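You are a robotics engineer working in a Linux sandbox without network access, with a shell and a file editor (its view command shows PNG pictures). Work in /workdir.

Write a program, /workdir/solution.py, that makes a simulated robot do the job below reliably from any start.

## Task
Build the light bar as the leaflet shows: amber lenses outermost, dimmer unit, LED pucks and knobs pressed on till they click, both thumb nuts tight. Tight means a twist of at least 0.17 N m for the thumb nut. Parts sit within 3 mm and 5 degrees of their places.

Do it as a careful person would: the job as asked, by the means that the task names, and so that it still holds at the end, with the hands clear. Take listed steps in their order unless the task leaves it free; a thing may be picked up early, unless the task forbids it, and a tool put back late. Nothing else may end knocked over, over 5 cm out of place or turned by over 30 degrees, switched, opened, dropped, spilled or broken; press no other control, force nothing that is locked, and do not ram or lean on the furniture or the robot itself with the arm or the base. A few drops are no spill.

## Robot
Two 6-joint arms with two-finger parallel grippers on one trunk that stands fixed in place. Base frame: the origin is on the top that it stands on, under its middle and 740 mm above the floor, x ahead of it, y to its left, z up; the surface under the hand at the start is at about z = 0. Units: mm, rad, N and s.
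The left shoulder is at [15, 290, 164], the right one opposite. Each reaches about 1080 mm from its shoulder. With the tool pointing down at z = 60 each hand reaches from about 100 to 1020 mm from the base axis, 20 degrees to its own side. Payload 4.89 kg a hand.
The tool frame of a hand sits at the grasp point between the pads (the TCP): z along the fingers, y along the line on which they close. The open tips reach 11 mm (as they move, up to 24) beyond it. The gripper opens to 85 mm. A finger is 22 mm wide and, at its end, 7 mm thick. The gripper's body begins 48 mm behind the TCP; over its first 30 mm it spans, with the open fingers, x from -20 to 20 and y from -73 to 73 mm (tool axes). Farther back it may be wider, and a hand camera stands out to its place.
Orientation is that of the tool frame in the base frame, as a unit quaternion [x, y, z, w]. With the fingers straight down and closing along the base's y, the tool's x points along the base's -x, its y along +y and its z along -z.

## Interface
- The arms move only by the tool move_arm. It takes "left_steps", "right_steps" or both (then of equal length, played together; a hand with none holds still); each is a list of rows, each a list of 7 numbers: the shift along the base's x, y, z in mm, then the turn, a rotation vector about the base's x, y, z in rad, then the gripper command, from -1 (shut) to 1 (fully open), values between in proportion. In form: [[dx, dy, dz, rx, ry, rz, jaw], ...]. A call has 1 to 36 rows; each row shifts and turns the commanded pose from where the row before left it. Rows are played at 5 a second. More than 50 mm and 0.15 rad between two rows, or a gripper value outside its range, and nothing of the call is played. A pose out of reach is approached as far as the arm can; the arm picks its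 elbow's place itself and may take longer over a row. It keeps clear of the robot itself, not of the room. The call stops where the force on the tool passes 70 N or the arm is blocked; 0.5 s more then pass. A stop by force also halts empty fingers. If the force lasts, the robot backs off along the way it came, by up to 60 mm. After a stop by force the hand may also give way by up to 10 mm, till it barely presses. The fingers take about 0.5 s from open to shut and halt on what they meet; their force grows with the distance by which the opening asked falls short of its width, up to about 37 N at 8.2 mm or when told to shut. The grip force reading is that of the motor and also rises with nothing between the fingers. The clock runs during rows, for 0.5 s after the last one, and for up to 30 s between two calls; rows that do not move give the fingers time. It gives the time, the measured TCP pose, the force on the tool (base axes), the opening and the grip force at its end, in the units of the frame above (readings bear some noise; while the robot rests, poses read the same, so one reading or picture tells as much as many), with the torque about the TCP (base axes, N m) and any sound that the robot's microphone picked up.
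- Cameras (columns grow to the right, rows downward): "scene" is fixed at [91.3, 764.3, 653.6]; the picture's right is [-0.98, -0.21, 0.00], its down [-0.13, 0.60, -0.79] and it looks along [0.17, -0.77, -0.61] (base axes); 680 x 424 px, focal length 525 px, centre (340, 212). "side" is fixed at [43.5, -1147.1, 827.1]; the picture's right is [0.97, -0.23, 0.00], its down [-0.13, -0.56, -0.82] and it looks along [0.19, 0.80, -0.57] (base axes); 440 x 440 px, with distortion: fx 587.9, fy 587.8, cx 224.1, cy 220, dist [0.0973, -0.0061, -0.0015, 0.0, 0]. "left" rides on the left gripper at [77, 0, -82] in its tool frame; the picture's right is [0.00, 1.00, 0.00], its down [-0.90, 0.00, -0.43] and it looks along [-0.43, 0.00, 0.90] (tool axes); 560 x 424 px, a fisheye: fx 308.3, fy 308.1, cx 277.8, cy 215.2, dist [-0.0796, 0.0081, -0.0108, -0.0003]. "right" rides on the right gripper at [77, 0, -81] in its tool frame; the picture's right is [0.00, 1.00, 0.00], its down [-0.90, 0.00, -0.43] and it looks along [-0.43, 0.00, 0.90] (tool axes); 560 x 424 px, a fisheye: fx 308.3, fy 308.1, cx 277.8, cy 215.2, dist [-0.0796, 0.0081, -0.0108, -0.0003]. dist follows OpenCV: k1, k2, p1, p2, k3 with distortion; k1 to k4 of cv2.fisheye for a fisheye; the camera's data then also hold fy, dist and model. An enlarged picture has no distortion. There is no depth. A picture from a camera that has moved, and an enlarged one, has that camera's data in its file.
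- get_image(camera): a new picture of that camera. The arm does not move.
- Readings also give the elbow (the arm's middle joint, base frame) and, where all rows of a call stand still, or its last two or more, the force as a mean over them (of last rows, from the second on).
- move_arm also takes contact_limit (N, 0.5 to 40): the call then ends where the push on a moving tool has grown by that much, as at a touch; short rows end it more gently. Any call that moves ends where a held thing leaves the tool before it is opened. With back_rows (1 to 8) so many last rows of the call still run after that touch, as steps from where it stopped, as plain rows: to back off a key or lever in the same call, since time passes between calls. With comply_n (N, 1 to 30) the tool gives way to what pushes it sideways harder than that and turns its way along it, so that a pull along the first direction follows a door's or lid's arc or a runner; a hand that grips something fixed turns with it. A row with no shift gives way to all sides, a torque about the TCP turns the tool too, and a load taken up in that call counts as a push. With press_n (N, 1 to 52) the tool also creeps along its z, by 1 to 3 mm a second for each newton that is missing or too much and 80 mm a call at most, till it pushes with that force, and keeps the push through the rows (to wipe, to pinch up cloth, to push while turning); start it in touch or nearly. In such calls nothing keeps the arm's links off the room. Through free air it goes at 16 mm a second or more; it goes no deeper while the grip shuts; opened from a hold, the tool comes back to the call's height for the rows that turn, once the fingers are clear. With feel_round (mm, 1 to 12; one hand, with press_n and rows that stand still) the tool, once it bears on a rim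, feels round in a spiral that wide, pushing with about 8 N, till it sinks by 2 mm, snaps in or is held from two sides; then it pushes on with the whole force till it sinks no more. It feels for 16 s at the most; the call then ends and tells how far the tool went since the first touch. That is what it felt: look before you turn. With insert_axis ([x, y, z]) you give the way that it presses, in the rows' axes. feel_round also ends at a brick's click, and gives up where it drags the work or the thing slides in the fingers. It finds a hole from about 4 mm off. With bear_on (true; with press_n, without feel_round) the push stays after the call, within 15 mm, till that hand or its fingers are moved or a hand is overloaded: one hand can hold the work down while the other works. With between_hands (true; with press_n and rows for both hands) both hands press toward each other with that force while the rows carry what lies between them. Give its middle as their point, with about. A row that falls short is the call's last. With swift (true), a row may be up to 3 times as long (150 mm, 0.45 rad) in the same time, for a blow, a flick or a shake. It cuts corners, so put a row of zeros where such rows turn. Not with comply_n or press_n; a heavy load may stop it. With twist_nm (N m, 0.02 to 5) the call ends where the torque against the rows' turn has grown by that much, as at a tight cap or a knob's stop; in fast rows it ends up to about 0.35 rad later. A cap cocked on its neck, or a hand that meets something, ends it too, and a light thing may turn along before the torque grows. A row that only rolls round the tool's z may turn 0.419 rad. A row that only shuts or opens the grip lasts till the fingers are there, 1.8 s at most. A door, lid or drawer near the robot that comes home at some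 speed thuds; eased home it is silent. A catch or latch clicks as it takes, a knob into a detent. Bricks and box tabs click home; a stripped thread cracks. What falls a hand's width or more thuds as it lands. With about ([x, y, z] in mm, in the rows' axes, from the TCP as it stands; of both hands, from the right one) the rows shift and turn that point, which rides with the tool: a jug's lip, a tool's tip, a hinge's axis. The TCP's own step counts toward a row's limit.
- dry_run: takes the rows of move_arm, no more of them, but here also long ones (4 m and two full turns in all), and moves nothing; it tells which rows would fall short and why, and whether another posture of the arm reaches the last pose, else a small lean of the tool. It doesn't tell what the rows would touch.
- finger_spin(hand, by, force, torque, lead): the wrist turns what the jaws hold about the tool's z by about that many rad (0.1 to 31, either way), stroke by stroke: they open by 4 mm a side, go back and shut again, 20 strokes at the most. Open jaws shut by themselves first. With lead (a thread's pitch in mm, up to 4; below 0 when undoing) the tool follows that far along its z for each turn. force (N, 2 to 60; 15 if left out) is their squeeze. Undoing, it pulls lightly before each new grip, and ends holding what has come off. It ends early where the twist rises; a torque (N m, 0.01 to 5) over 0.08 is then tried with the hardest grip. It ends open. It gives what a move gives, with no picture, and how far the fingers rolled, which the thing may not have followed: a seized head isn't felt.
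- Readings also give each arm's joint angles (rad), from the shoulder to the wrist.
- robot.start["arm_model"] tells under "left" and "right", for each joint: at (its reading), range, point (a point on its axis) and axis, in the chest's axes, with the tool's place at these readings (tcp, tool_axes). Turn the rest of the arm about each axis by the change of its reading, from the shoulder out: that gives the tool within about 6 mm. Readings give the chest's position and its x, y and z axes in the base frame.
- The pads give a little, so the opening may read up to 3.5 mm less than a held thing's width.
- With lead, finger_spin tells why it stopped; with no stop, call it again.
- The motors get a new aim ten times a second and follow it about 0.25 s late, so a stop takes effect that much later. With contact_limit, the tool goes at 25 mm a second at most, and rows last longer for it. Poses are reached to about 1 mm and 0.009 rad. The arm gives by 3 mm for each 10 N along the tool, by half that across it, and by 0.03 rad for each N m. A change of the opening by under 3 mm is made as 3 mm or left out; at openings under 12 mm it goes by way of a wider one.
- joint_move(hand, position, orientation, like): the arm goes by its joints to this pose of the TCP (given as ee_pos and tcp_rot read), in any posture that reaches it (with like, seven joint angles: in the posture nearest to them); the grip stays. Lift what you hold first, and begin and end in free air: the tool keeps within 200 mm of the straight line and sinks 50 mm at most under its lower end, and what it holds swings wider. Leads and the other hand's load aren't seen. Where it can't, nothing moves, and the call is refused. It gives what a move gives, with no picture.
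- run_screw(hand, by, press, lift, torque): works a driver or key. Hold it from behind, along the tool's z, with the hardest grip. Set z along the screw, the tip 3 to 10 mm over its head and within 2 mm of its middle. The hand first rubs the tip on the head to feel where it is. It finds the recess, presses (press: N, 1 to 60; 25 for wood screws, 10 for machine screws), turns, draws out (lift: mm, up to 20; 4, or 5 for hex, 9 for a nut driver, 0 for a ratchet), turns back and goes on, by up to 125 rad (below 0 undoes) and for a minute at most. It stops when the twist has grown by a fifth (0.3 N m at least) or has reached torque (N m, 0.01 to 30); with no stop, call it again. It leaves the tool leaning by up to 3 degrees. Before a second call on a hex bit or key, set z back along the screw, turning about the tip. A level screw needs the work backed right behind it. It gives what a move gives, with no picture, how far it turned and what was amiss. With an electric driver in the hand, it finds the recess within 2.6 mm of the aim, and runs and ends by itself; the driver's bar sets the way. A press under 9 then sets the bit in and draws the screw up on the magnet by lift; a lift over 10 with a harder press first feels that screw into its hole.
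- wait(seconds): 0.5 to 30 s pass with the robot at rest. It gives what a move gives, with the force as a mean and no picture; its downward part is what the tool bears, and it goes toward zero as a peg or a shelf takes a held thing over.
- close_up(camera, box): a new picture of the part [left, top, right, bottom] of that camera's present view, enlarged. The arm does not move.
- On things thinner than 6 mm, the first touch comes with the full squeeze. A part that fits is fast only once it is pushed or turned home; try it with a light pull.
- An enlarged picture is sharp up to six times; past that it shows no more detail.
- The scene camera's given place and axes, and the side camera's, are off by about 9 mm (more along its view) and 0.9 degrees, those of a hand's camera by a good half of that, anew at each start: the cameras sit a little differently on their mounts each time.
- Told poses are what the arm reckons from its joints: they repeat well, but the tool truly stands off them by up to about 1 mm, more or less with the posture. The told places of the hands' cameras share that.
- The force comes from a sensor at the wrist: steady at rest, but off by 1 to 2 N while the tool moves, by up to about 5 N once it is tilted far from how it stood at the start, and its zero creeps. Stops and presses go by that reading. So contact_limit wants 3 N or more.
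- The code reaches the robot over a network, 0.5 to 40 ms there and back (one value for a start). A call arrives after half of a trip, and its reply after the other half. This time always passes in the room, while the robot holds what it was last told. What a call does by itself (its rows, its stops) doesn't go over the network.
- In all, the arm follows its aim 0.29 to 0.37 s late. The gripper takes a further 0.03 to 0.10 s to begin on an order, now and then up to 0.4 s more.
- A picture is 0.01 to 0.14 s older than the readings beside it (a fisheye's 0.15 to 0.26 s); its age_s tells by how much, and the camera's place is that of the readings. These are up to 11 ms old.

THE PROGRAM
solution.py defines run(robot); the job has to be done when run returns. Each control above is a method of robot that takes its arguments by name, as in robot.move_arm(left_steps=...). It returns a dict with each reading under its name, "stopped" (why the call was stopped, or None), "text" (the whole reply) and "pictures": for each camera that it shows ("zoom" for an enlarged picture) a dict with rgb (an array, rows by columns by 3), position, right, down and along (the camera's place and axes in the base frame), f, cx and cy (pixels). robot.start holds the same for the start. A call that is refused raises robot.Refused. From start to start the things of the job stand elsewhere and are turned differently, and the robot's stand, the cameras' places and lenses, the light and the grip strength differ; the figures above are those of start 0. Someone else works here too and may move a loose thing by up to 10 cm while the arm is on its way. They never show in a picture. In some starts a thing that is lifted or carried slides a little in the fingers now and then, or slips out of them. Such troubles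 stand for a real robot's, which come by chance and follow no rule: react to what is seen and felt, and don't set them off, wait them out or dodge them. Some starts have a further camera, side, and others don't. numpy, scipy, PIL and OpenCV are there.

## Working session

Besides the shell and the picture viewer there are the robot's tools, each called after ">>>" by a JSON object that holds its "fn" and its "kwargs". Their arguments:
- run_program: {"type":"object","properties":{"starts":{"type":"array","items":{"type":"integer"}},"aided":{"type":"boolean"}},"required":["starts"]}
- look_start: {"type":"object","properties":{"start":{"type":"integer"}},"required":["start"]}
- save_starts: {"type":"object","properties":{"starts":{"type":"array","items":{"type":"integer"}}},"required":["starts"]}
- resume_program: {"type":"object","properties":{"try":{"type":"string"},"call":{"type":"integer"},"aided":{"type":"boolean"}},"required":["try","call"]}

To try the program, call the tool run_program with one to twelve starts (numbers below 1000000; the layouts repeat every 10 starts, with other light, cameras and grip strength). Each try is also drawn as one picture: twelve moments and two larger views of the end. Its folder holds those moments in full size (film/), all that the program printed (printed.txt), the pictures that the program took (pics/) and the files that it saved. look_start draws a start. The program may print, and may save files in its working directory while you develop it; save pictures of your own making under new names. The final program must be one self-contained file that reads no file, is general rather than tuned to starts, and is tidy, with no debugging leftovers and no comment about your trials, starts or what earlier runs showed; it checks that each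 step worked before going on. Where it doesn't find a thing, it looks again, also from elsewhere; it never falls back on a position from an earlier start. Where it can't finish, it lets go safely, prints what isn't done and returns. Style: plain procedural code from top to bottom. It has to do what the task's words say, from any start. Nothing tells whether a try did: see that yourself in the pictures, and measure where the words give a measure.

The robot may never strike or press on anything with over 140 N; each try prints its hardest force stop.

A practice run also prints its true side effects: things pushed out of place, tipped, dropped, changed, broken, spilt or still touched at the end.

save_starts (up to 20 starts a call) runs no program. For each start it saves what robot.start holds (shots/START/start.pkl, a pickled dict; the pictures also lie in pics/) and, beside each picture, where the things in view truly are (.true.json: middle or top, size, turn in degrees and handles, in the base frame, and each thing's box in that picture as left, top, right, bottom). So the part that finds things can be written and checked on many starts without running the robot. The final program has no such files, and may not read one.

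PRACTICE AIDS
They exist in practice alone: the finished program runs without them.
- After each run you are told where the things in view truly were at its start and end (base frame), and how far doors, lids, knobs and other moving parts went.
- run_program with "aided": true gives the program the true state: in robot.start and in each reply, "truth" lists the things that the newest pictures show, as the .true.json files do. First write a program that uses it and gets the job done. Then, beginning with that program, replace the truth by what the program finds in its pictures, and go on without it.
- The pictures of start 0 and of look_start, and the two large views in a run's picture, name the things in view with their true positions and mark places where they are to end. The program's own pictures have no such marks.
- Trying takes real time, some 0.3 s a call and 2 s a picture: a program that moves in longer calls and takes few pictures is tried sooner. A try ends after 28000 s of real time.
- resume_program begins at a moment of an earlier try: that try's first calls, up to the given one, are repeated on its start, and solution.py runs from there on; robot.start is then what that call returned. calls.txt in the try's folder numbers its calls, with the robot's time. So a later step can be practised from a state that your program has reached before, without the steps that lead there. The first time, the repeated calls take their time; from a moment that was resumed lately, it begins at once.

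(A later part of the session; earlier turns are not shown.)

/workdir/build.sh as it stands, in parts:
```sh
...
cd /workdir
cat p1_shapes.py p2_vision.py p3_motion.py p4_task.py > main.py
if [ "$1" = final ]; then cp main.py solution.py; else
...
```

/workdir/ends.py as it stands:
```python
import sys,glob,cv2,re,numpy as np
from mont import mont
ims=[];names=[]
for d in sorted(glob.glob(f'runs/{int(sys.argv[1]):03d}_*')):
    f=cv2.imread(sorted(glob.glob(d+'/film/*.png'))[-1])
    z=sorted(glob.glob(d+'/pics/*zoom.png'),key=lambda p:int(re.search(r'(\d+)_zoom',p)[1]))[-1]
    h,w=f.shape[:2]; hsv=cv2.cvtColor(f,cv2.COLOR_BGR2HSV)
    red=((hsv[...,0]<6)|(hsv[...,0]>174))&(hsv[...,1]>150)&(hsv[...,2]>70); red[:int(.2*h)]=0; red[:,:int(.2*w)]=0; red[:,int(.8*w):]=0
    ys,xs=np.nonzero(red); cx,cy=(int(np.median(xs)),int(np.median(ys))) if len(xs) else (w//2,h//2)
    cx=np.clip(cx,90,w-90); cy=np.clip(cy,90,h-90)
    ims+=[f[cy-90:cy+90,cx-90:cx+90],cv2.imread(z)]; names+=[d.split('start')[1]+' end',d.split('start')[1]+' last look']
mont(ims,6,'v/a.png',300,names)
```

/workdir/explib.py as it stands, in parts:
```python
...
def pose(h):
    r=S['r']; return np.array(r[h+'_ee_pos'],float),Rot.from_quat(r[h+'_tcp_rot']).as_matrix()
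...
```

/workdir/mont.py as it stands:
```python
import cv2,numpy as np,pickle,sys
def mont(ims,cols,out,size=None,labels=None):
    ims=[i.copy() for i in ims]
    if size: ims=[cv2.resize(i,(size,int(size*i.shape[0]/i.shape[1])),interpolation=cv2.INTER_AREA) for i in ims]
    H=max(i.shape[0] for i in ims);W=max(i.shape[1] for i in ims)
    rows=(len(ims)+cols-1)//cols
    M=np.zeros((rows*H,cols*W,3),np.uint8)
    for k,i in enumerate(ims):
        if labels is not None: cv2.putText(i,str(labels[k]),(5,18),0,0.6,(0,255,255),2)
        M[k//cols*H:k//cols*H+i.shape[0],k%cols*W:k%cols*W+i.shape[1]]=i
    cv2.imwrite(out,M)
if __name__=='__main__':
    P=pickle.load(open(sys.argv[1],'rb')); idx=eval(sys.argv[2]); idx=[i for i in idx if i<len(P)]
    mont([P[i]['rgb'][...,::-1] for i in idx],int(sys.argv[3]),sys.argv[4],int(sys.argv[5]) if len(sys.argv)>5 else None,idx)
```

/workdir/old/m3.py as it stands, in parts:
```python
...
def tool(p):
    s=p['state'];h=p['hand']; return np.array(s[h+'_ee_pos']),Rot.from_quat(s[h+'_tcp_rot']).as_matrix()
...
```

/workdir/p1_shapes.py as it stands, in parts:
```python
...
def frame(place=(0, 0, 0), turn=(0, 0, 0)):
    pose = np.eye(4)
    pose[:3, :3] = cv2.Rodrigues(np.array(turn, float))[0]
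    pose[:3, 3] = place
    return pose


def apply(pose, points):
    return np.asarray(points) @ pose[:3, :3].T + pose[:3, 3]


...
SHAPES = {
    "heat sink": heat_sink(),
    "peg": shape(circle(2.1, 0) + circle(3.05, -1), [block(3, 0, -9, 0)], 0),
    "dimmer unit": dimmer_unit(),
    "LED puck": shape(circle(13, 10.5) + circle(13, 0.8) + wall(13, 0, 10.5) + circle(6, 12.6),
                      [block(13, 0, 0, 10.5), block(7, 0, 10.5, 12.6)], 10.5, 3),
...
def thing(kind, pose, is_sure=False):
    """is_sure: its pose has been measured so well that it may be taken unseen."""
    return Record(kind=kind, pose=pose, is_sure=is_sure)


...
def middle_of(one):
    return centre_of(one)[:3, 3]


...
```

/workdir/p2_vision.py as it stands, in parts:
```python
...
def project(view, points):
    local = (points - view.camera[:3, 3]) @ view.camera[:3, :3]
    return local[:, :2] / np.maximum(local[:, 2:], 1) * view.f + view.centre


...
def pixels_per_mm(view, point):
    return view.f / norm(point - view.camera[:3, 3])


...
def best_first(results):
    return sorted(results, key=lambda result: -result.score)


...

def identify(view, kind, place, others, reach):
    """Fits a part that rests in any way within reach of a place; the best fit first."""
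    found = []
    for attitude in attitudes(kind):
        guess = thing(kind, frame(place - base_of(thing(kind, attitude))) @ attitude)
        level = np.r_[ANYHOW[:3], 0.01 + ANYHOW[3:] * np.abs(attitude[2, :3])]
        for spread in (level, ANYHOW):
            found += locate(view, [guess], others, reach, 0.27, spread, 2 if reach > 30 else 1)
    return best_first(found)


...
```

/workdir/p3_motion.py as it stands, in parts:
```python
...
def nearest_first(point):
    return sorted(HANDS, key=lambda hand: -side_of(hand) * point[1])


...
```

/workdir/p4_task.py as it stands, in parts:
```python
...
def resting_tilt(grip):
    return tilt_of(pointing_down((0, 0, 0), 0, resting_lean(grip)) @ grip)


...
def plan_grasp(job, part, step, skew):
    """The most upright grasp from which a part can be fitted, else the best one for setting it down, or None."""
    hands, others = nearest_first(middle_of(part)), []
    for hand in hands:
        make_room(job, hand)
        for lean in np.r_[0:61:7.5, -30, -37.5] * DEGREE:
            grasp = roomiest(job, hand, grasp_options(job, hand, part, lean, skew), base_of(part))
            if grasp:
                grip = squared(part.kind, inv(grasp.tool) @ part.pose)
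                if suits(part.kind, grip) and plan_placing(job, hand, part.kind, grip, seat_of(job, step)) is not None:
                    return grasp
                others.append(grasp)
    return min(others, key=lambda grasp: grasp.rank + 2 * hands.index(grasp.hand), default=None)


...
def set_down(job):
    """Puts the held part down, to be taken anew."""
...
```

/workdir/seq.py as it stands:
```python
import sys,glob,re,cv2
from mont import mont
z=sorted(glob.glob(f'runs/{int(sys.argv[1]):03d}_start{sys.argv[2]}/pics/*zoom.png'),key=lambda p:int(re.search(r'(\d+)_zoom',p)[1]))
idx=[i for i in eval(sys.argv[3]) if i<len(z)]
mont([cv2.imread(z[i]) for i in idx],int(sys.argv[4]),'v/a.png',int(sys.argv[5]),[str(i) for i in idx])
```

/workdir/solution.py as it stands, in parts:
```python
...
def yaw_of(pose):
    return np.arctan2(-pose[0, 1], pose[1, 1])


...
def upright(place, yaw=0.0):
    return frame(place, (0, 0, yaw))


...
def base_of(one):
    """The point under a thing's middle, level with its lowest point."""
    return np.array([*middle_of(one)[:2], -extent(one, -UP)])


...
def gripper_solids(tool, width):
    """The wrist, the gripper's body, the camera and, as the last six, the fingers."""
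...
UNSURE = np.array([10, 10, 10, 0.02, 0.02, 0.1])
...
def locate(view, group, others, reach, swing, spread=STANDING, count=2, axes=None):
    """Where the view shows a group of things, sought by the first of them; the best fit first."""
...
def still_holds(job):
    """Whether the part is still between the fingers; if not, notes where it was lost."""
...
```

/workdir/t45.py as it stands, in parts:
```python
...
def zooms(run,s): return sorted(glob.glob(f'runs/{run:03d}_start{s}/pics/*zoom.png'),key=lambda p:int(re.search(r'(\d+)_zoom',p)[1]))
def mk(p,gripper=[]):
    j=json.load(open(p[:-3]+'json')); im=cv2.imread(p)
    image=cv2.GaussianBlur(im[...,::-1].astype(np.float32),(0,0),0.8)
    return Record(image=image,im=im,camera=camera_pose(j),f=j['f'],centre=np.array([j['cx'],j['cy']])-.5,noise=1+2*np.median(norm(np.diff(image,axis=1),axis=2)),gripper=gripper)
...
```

```bash
cd /workdir && python3 seq.py 49 181 "range(46,88)" 7 260; cat runs/049_start181/printed.txt; python3 - <<'EOF'
import re,itertools
for run in ('049_start181','049_start191','045_start171'):
    L=[l.split() for l in open(f'runs/{run}/calls.txt')]
    k=0;out=[]
    for name,g in itertools.groupby(L,key=lambda l:l[3]):
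        g=list(g)
        if name=='close_up':
            out.append(f'[{k}]'); k+=len(g)
        elif name!='wait' and 46<=k<=82: out.append(name[0]+str(len(g)))
    print(run,len(L),' '.join(o for o in out if o[0]!='[' or 45<=int(o[1:-1])<=82))
EOF
```

```text
Not done: amber lens, amber lens, opal lens, opal lens, spacer sleeve, spacer sleeve, cover, thumb nut, thumb nut, knob, knob
049_start181 1594 [45] m2 [46] m4 [47] d2 m2 [48] m3 d1 m1 [49] m2 [50] m4 [51] d2 m2 [52] m3 d1 m1 [53] m2 [54] m4 [55] m1 d62 m2 [56] m3 [57] d1 m5 d62 m2 [58] m3 [59] d1 m5 d63 m2 [60] m3 [61] d1 m5 d63 m2 [62] m3 [63] d1 m5 d63 m2 [64] m3 [65] d1 m5 d63 m2 [66] m3 [67] d1 m5 d63 m2 [68] m3 [69] d1 m5 d63 m2 [70] m3 [71] d1 m5 d63 m2 [72] m3 [73] d1 m5 d61 m2 [74] m3 [75] d1 m5 d62 m2 [76] m3 [77] d1 m5 d62 m2 [78] m3 [79] d1 m5 d63 m2 [80] m3 [81] d1 m5 d63 m2 [82]
049_start191 1019 [45] m2 [46] m4 [47] d2 m2 [48] m3 d1 m1 [49] m2 [50] m4 [51] d2 m2 [52] m3 d1 m1 [53] m2 [54] m4 [55] m1 d52 m2 [56] m3 d10 m1 [57] m2 [58] m6 [59] d2 m2 [60] m3 d1 m1 [61] m2 [62] m4 [63] d2 m2 [64] m3 d1 m1 [65] m2 [66] m4 [67] d14 m2 [68] m3 d1 m1 [69] m2 [70] m4 [71] d62 m1 d85 m2 [72] m3 d2 m1 [73] m2 [74] m6 [75] d2 m2 [76] m3 m1 d1 m1 [77] m2 [78] m5 [79] m1 d26 m2 [80] m3 d1 m1 [81] m2 [82]
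045_start171 1238 [45] m4 [46] d2 m2 [47] m3 d1 m1 [48] m2 [49] m4 [50] m1 d50 m2 [51] m3 d10 m1 [52] m2 [53] m3 m1 d10 m1 [54] m2 [55] m3 m1 d10 m1 [56] m2 [57] m3 m1 d12 [58] d1 m5 d50 m2 [59] m3 d10 m1 [60] m2 [61] m3 m1 d9 m1 [62] m2 [63] m3 m1 d9 m1 [64] m2 [65] m3 m1 d9 m1 [66] m2 [67] m3 m1 d9 m1 [68] m2 [69] m3 m1 d9 m1 [70] m2 [71] m3 m1 [72] d1 m5 d50 m2 [73] m3 d10 m1 [74] m2 [75] m5 [76] d2 m2 [77] m3 d1 m1 [78] m2 [79] m4 [80] d14 m2 [81] m3 d1 m1 [82]
```

View /workdir/v/a.png

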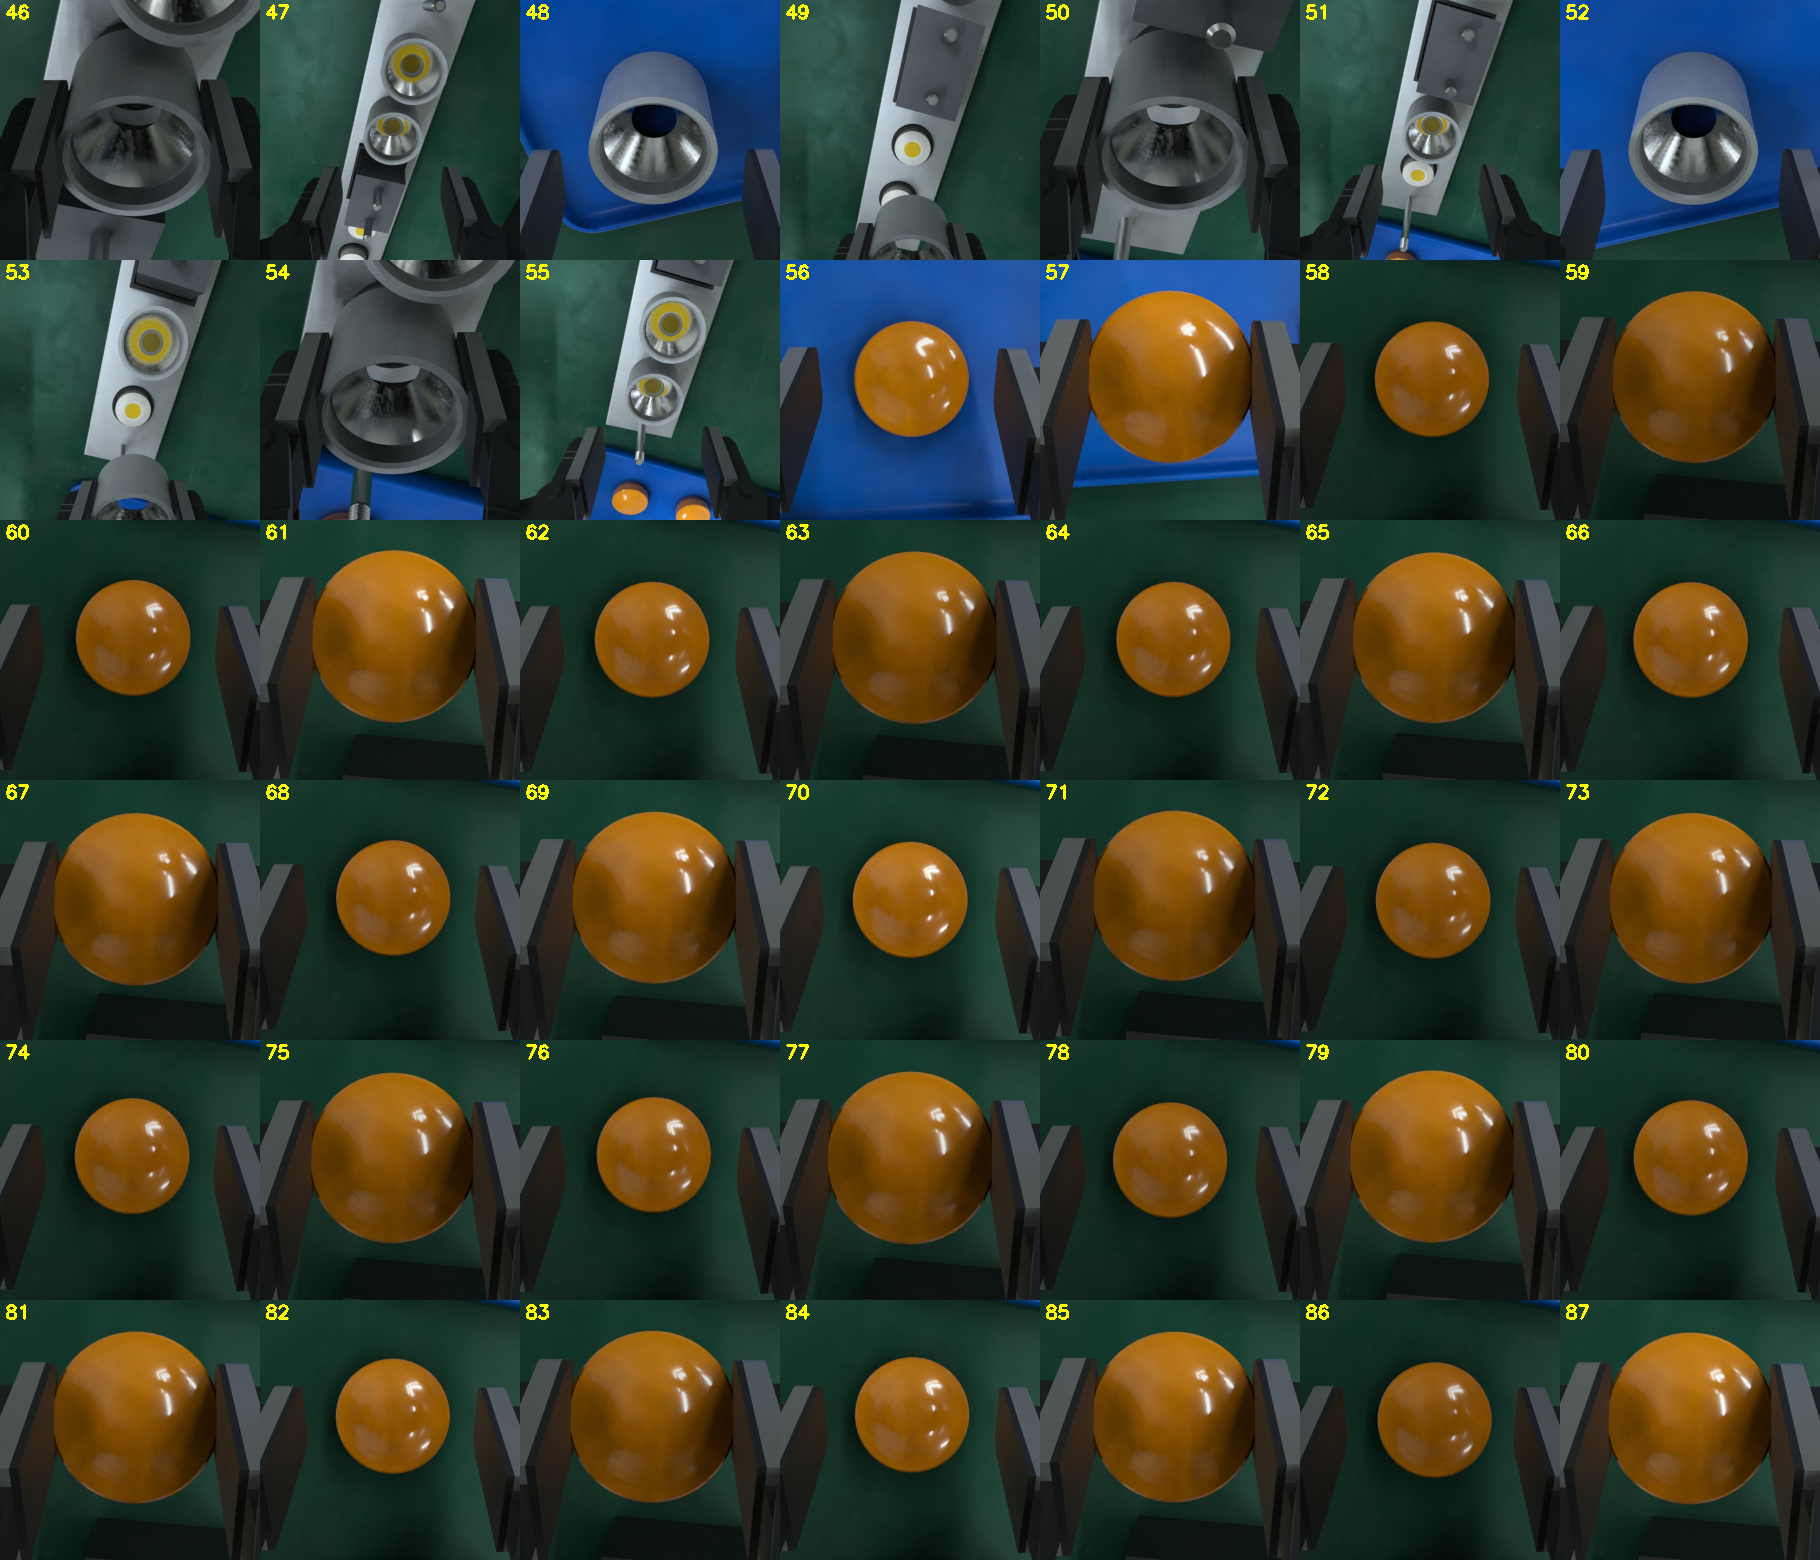

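```bash
cd /workdir && for r in 045 049; do for d in runs/${r}_start*; do echo -n "$(basename $d | cut -c10-):$(ls $d/pics/*zoom.png | wc -l)  "; done; echo; done; python3 ends.py 49 >/dev/null; cat nuts.py
```

```text
170:118  171:121  172:95  173:95  174:106  175:102  176:95  177:100  178:101  179:100  184:95  187:100  
181:88  188:96  190:114  191:118  192:102  193:158  194:104  195:95  196:125  197:151  198:96  199:95  
import glob,re,cv2,numpy as np
from mont import mont
ims=[];names=[]
def zooms(d): return sorted(glob.glob(d+'/pics/*zoom.png'),key=lambda p:int(re.search(r'(\d+)_zoom',p)[1]))
def mid(p,k=.25):
    im=cv2.imread(p); h,w=im.shape[:2]; return im[int(k*h):int((1-k)*h),int(k*w):int((1-k)*w)]
for d in sorted(glob.glob('runs/045_*')):
    z=zooms(d); n=0; spun=False
    for l in open(d+'/calls.txt'):
        if 'finger_spin' in l: spun=True
        if 'close_up' in l:
            if spun: ims.append(mid(z[n])); names.append(d[-3:]+' nut'); spun=False
            n+=1
z=zooms('runs/045_start184')
for i in (70,74): ims.append(mid(z[i],.15)); names.append(f'184 #{i}')
mont(ims,9,'v/b.png',170,names)
```

View /workdir/v/a.png

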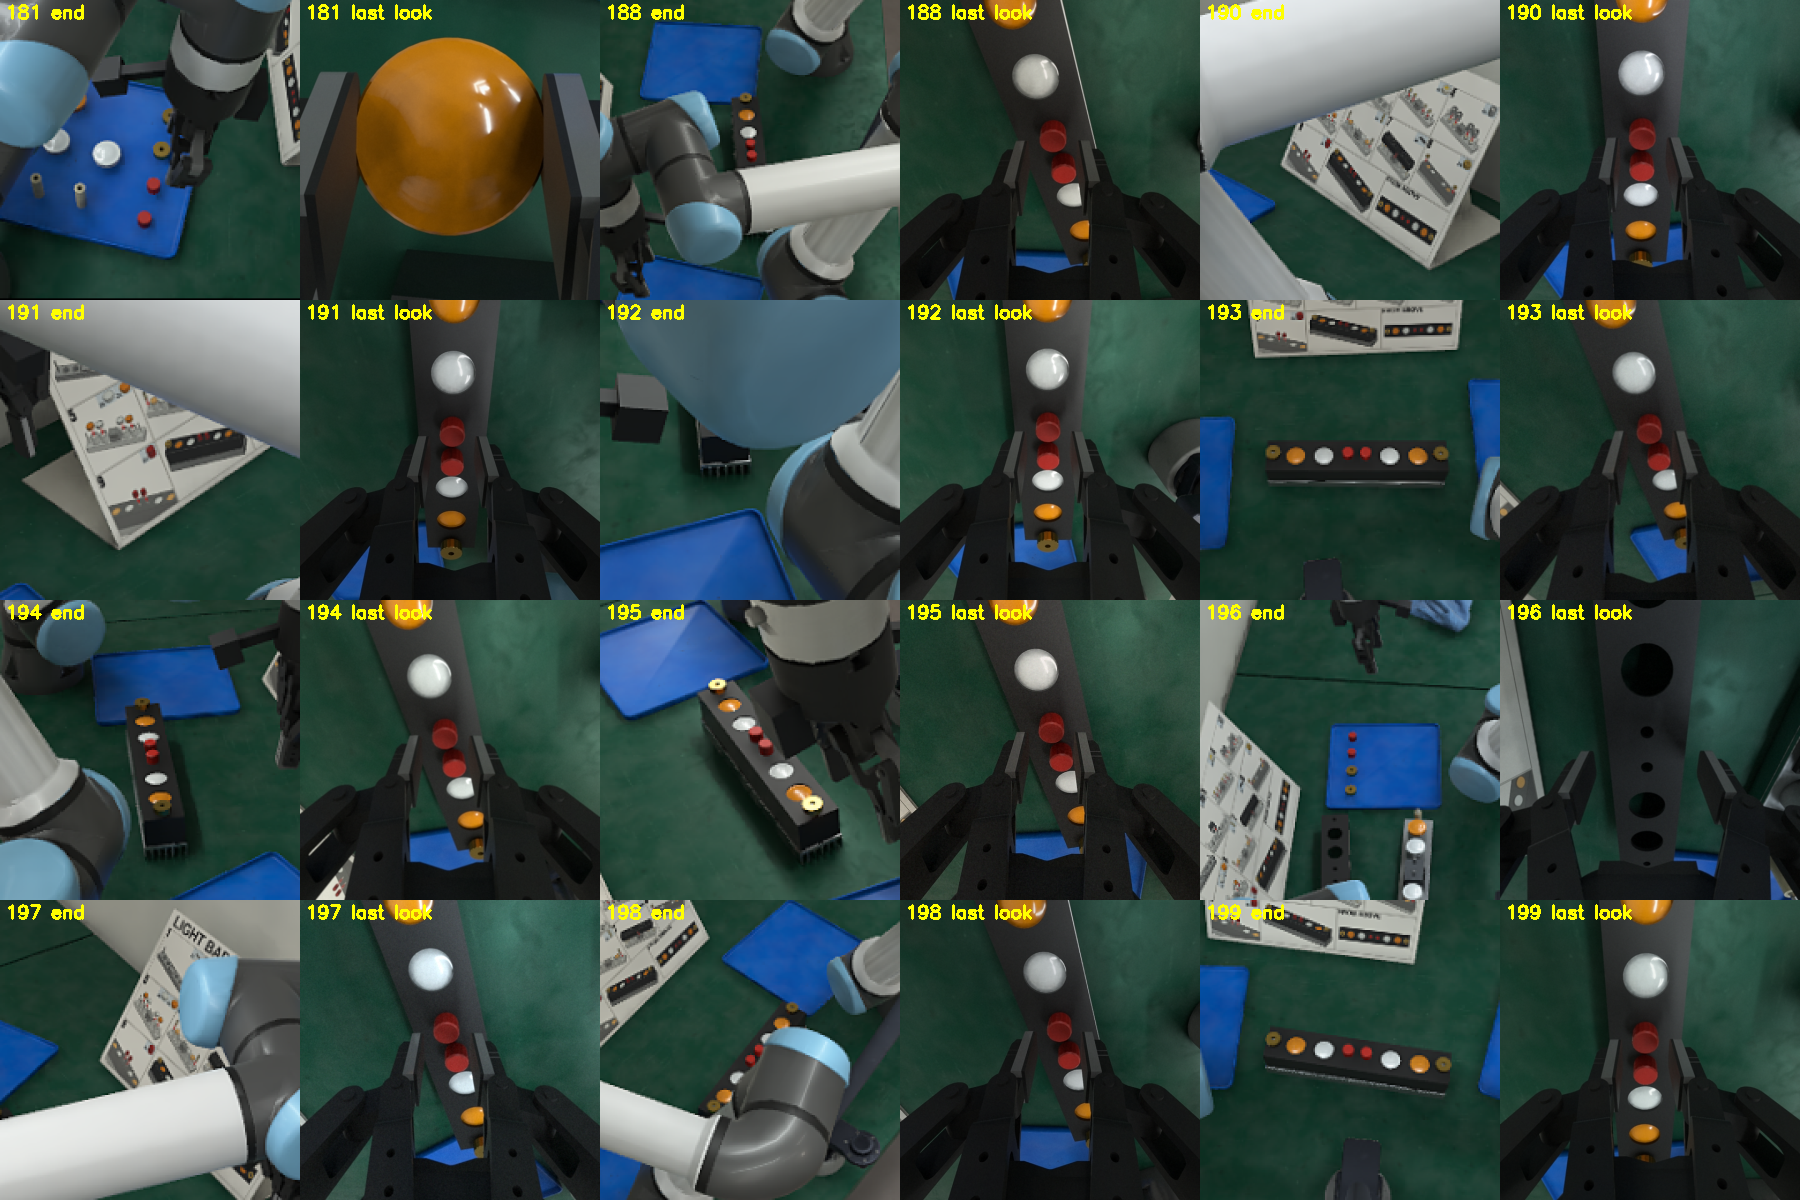

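```bash
cd /workdir && cp old/v10/p*.py . && python3 - <<'EOF'
def sub(path,a,b):
    s=open(path).read(); assert s.count(a)==1,(path,a,s.count(a)); open(path,'w').write(s.replace(a,b))
sub('p2_vision.py','''def identify(view, kind, place, others, reach):''','''def is_edge_on(view, one):
    """Whether a thing's edges all but fall on one line in the view, so that any straight edge would match them."""
    pixels = project(view, apply(one.pose, SHAPES[one.kind].edges[:, :3]))
    return np.linalg.eigvalsh(np.cov(pixels.T))[0] < (2 * pixels_per_mm(view, middle_of(one))) ** 2


def identify(view, kind, place, others, reach):''')
sub('p2_vision.py','''2 if reach > 30 else 1)
    return best_first(found)''','''2 if reach > 30 else 1)
    return best_first([result for result in found if not is_edge_on(view, thing(kind, result.pose))])''')
sub('p4_task.py','''    """The most upright grasp from which a part can be fitted, else the best one for setting it down, or None."""
    hands, others = nearest_first(middle_of(part)), []
''','''    """The most upright grasp from which a part can be fitted, else the best one for setting it down, or None.

    The nearer hand is tried first, unless it has failed at this step more often than the other.
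    """
    hands, others = sorted(nearest_first(middle_of(part)), key=job.failed_hands.count), []
''')
EOF
grep -n "def bring_to_seat" -A 24 p4_task.py; grep -n "lost_at" p4_task.py p3_motion.py; cat build.sh
cat > t47.py <<'EOF'
exec(open('p1_shapes.py').read()+open('p2_vision.py').read())
from scipy.spatial.transform import Rotation as R
rng=np.random.default_rng(0)
view=Record(camera=frame((0,0,150),(np.pi,0,0)),f=600.,centre=np.array([300,300.]))
for k in SHAPES:
    b=[]
    for r in R.random(1500,random_state=1):
        one=thing(k,frame((0,0,0),r.as_rotvec()))
        px=project(view,apply(one.pose,SHAPES[k].edges[:,:3]))
        b.append(np.sqrt(max(np.linalg.eigvalsh(np.cov(px.T))[0],0))/pixels_per_mm(view,middle_of(one)))
    print(k,'least breadth %.2f'%min(b),'share under 2: %.3f'%np.mean(np.array(b)<2))
EOF
python3 t47.py
```

```text
449:def bring_to_seat(job, step):
450-    """One attempt to get a part into a step's seat; gives the hand that is there then, or None."""
451-    if not still_holds(job) and is_missing(job, step.kind):
452-        hand = job.lost_at and fell_into_seat(job, step)
453-        if hand:
454-            return hand
455-        survey(job)
456-    for part in [part for part in job.loose if part.kind == step.kind and not job.held][:1]:
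457-        pick(job, part, step)
458-        if job.held and part.pose[2, 3] > PLATE / 2 and is_fast(job):
459-            if suits(step.kind, job.held.grip) and claim_seat(job, step, middle_of(part)):
460-                job.is_home = step.fixing == "click"
461-                return job.held.hand
462-            job.dead_ends.append(part)
463-            let_go(job)
464-    if still_holds(job) and lower_onto_seat(job, step):
465-        return job.held.hand
466-    if still_holds(job):
467-        set_down(job)
468-    return None
469-
470-
471-def install(job, step):
472-    """Fits one part; True once it is seen in its seat, and has clicked or is tight where it must."""
473-    job.is_home, job.lost_at = False, []
p4_task.py:452:        hand = job.lost_at and fell_into_seat(job, step)
p4_task.py:473:    job.is_home, job.lost_at = False, []
p4_task.py:491:            job.lost_at.insert(0, seat_of(job, step)[:2, 3])
p4_task.py:514:                 dead_ends=[], misses=[], lost_at=[], held=None, is_home=False, tare=0.0,
p3_motion.py:115:        job.lost_at.insert(0, middle_of(held_things(job)[0])[:2])
p3_motion.py:352:    along.sort(key=lambda place: sum(norm(place - fall) for fall in job.lost_at[:1]))
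p3_motion.py:354:    for place in spots[:1] + job.lost_at[:1] + spots[1:8] + along:
#!/bin/bash
# usage: build.sh [final|verbose|quiet] [extra file]
cd /workdir
cat p1_shapes.py p2_vision.py p3_motion.py p4_task.py > main.py
if [ "$1" = final ]; then cp main.py solution.py; else
{ cat main.py; [ -n "$2" ] && cat $2; echo; echo "_VERBOSE = $([ "$1" = verbose ] && echo True || echo False)"; echo "_TRACE = '$(cat trace.txt | tr '\n' ' ')'"; cat dev.py; } > solution.py; fi
python3 -m py_compile solution.py && wc -l main.py
heat sink least breadth 2.00 share under 2: 0.001
peg least breadth 0.51 share under 2: 1.000
dimmer unit least breadth 8.46 share under 2: 0.000
LED puck least breadth 4.09 share under 2: 0.000
reflector cup least breadth 12.07 share under 2: 0.000
amber lens least breadth 4.94 share under 2: 0.000
opal lens least breadth 4.94 share under 2: 0.000
spacer sleeve least breadth 4.89 share under 2: 0.000
cover least breadth 0.07 share under 2: 0.040
thumb nut least breadth 4.77 share under 2: 0.000
knob least breadth 5.37 share under 2: 0.000
```

```bash
cd /workdir && python3 - <<'EOF'
import itertools
for run in ('049_start190','049_start191'):
    L=[l.split() for l in open(f'runs/{run}/calls.txt')]
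    k=0;out=[]
    for name,g in itertools.groupby(L,key=lambda l:l[3]):
        g=list(g)
        if name=='close_up':
            out.append(f'[{k}]'); k+=len(g)
        elif name!='wait' and k>=15: out.append(name[0]+str(len(g)))
    print(run,len(L),' '.join(o for o in out if o[0]!='[' or 14<=int(o[1:-1])))
EOF
```

```text
049_start190 854 [14] m1 d50 m2 [15] m3 d1 m1 [16] m2 [17] m5 [18] d1 m6 d2 m2 [19] m2 [20] m1 [21] m2 [22] m1 [23] m1 d2 m2 [24] m3 d1 m1 [25] m2 [26] m4 [27] d1 m6 d2 m2 [28] m3 d1 m1 [29] m2 [30] m4 [31] d1 m6 d14 m2 [32] m3 d1 m1 [33] m2 [34] m4 [35] d1 m6 d2 m2 [36] m3 d1 m1 [37] m2 [38] m4 [39] d1 m6 d2 m2 [40] m3 d1 m1 [41] m2 [42] m4 [43] d2 m2 [44] m3 d1 m1 [45] m2 [46] m4 [47] d14 m2 [48] m3 d1 m1 [49] m2 [50] m4 [51] d2 m2 [52] m3 d1 m1 [53] m2 [54] m4 [55] m1 d2 m2 [56] m3 d1 m1 [57] m2 [58] m4 [59] d15 m2 [60] m3 d1 m1 [61] m2 [62] m4 [63] d14 m2 [64] m3 d1 m1 [65] m2 [66] m4 [67] d38 m2 [68] m3 d1 m1 [69] m2 [70] m5 [71] d38 m2 [72] m3 d1 m1 [73] m2 [74] m6 [75] d14 m2 [76] m3 d1 m1 [77] m2 [78] m5 [79] d2 m2 [80] m3 [81] m1 [82] m2 [83] m1 [84] d1 m1 [85] d1 m1 [86] d2 m2 [87] m3 [88] m1 [89] m2 [90] m1 [91] m1 d25 m1 [92] d1 m1 [93] d2 m2 [94] m3 d1 m1 [95] m2 [96] m4 [97] d2 m2 [98] m3 d1 m1 [99] m2 [100] m2 f4 m2 [101] d2 m2 [102] m3 d1 m1 [103] m2 [104] m2 f4 m2 [105] d2 m2 [106] m3 d1 m1 [107] m2 [108] m5 [109] d2 m2 [110] m3 d1 m1 [111] m2 [112] m4 [113] d1 m7
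049_start191 1019 [14] m1 d12 m2 [15] m3 d1 m1 [16] m2 [17] m4 [18] d1 m6 d2 m2 [19] m3 d1 m1 [20] m2 [21] m4 [22] d1 m6 d2 m2 [23] m3 d1 m1 [24] m2 [25] m4 [26] d1 m6 d14 m2 [27] m3 d1 m1 [28] m2 [29] m4 [30] d1 m6 d14 m2 [31] m3 d1 m1 [32] m2 [33] m4 [34] d1 m6 d2 m2 [35] m3 d1 m1 [36] m2 [37] m4 [38] d2 m2 [39] m2 [40] m1 [41] m2 [42] m1 [43] m1 d2 m2 [44] m3 d1 m1 [45] m2 [46] m4 [47] d2 m2 [48] m3 d1 m1 [49] m2 [50] m4 [51] d2 m2 [52] m3 d1 m1 [53] m2 [54] m4 [55] m1 d52 m2 [56] m3 d10 m1 [57] m2 [58] m6 [59] d2 m2 [60] m3 d1 m1 [61] m2 [62] m4 [63] d2 m2 [64] m3 d1 m1 [65] m2 [66] m4 [67] d14 m2 [68] m3 d1 m1 [69] m2 [70] m4 [71] d62 m1 d85 m2 [72] m3 d2 m1 [73] m2 [74] m6 [75] d2 m2 [76] m3 m1 d1 m1 [77] m2 [78] m5 [79] m1 d26 m2 [80] m3 d1 m1 [81] m2 [82] m6 [83] m1 d2 m2 [84] m3 [85] m1 [86] m2 [87] m1 [88] m1 d1 m1 [89] d1 m1 [90] d2 m2 [91] m3 [92] m1 [93] m2 [94] m1 [95] d12 m1 d13 m1 [96] d1 m1 [97] d2 m2 [98] m3 d1 m1 [99] m2 [100] m5 [101] m1 d33 m2 [102] m3 d1 m1 [103] m2 [104] m2 f5 m2 [105] m1 d2 m2 [106] m3 d1 m1 [107] m2 [108] m2 f3 m2 [109] d2 m2 [110] m3 d1 m1 [111] m2 [112] m4 [113] d1 m6 d2 m2 [114] m3 d1 m1 [115] m2 [116] m4 [117] d1 m7
```

```bash
cd /workdir && python3 - <<'EOF'
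def sub(path,a,b):
    s=open(path).read(); assert s.count(a)==1,(path,a,s.count(a)); open(path,'w').write(s.replace(a,b))
sub('p4_task.py','''    if still_holds(job):
        set_down(job)
    return None
''','''    if still_holds(job):
        if resting_tilt(job.held.grip) < 0.2:
            job.failed_hands.append(job.held.hand)
        set_down(job)
    return None
''')
sub('p4_task.py','job.is_home, job.lost_at = False, []','job.is_home, job.lost_at, job.failed_hands = False, [], []')
sub('p4_task.py','dead_ends=[], misses=[], lost_at=[], held=None','dead_ends=[], misses=[], lost_at=[], failed_hands=[], held=None')
EOF
./build.sh final; diff old/v10/solution.py solution.py
cat > t48.py <<'EOF'
from t45 import *
import sys
cam=np.eye(4); cam[:3,:3]=np.c_[(0,1,0),(-.9026,0,-.4305),(-.4305,0,.9026)]; cam[:3,3]=(77,0,-82)
for s,i in eval(sys.argv[1]):
    v=mk(zooms(49,s)[i]); tool=v.camera@inv(cam); v.gripper=gripper_solids(tool,68)
    g=thing('cover',upright((*tool[:2,3],0),yaw_of(tool)))
    r=locate(v,[g],[],15,0.1,UNSURE)[0]; v.camera[2,3]-=r.pose[2,3]
    part=thing('cover',upright((*(r.pose[:2,3]+(.7,-.7)),0),yaw_of(r.pose)))
    found=locate(v,[part],[],8,0.1)
    dropped=[]; orig=is_edge_on
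    import t45
    t45.is_edge_on=lambda view,one:False
    rv=t45.identify(v,'cover',base_of(part),[],12); t45.is_edge_on=orig
    def br(r):
        one=thing('cover',r.pose); px=project(v,apply(one.pose,SHAPES['cover'].edges[:,:3]))
        return round(float(np.sqrt(np.linalg.eigvalsh(np.cov(px.T))[0])/pixels_per_mm(v,middle_of(one))),2)
    tilted=[(int(r.score),round(float(r.support),2),br(r),bool(orig(v,thing('cover',r.pose)))) for r in rv if r.pose[2,2]<0.98]
    print(s,i,'true',found[0].score,br(found[0]),'tilted',tilted[:8],flush=True)
EOF
(python3 t48.py "[(196,75),(196,82),(190,80)]" > o0.txt & python3 t48.py "[(190,87),(191,84),(191,91)]" > o1.txt; wait); cat o0.txt o1.txt
```

```text
1609 main.py
533a534,539
> def is_edge_on(view, one):
>     """Whether a thing's edges all but fall on one line in the view, so that any straight edge would match them."""
>     pixels = project(view, apply(one.pose, SHAPES[one.kind].edges[:, :3]))
>     return np.linalg.eigvalsh(np.cov(pixels.T))[0] < (2 * pixels_per_mm(view, middle_of(one))) ** 2
> 
> 
542c548
<     return best_first(found)
---
>     return best_first([result for result in found if not is_edge_on(view, thing(kind, result.pose))])
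1171,1172c1177,1181
<     """The most upright grasp from which a part can be fitted, else the best one for setting it down, or None."""
<     hands, others = nearest_first(middle_of(part)), []
---
>     """The most upright grasp from which a part can be fitted, else the best one for setting it down, or None.
> 
>     The nearer hand is tried first, unless it has failed at this step more often than the other.
>     """
>     hands, others = sorted(nearest_first(middle_of(part)), key=job.failed_hands.count), []
1505a1515,1516
>         if resting_tilt(job.held.grip) < 0.2:
>             job.failed_hands.append(job.held.hand)
1512c1523
<     job.is_home, job.lost_at = False, []
---
>     job.is_home, job.lost_at, job.failed_hands = False, [], []
1553c1564
<                  dead_ends=[], misses=[], lost_at=[], held=None, is_home=False, tare=0.0,
---
>                  dead_ends=[], misses=[], lost_at=[], failed_hands=[], held=None, is_home=False, tare=0.0,
196 75 true 239 23.35 tilted [(254, 1.0, 0.0, True), (245, 1.0, 0.0, True), (38, 1.0, 10.85, False), (38, 1.0, 10.83, False), (38, 1.0, 11.25, False), (38, 1.0, 11.31, False), (36, 1.0, 3.77, False), (36, 1.0, 2.39, False)]
196 82 true 247 23.21 tilted [(261, 1.0, 0.0, True), (251, 1.0, 0.0, True), (40, 1.0, 11.16, False), (40, 1.0, 11.22, False), (39, 1.0, 10.79, False), (39, 1.0, 10.76, False), (37, 1.0, 4.22, False), (37, 1.0, 5.25, False)]
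190 80 true 225 22.89 tilted [(234, 1.0, 0.0, True), (222, 1.0, 0.0, True), (36, 1.0, 10.39, False), (36, 1.0, 10.38, False), (36, 1.0, 10.45, False), (36, 1.0, 10.37, False), (36, 1.0, 11.28, False), (36, 1.0, 11.29, False)]
190 87 true 229 22.69 tilted [(246, 1.0, 0.0, True), (245, 1.0, 0.0, True), (38, 1.0, 10.54, False), (38, 1.0, 10.45, False), (37, 1.0, 10.47, False), (37, 1.0, 10.51, False), (37, 1.0, 11.06, False), (37, 1.0, 11.08, False)]
191 84 true 215 22.36 tilted [(202, 1.0, 0.0, True), (33, 1.0, 10.05, False), (33, 1.0, 9.99, False), (33, 1.0, 11.36, False), (33, 1.0, 11.37, False), (31, 1.0, 4.44, False), (31, 1.0, 4.8, False), (30, 0.97, 1.9, True)]
191 91 true 213 22.43 tilted [(203, 1.0, 0.0, True), (33, 1.0, 10.07, False), (33, 1.0, 10.1, False), (33, 1.0, 11.41, False), (33, 1.0, 11.4, False), (31, 1.0, 4.51, False), (31, 1.0, 4.85, False), (30, 1.0, 2.81, False)]
```

```bash
cd /workdir && mkdir -p old/v11 && cp p1_shapes.py p2_vision.py p3_motion.py p4_task.py solution.py old/v11/ && python3 -m pyflakes solution.py 2>&1 | head; awk 'length>120' solution.py | wc -l; grep -n "open(\|truth\|pickle" solution.py
```

```text
python3.13: No module named pyflakes
0
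```

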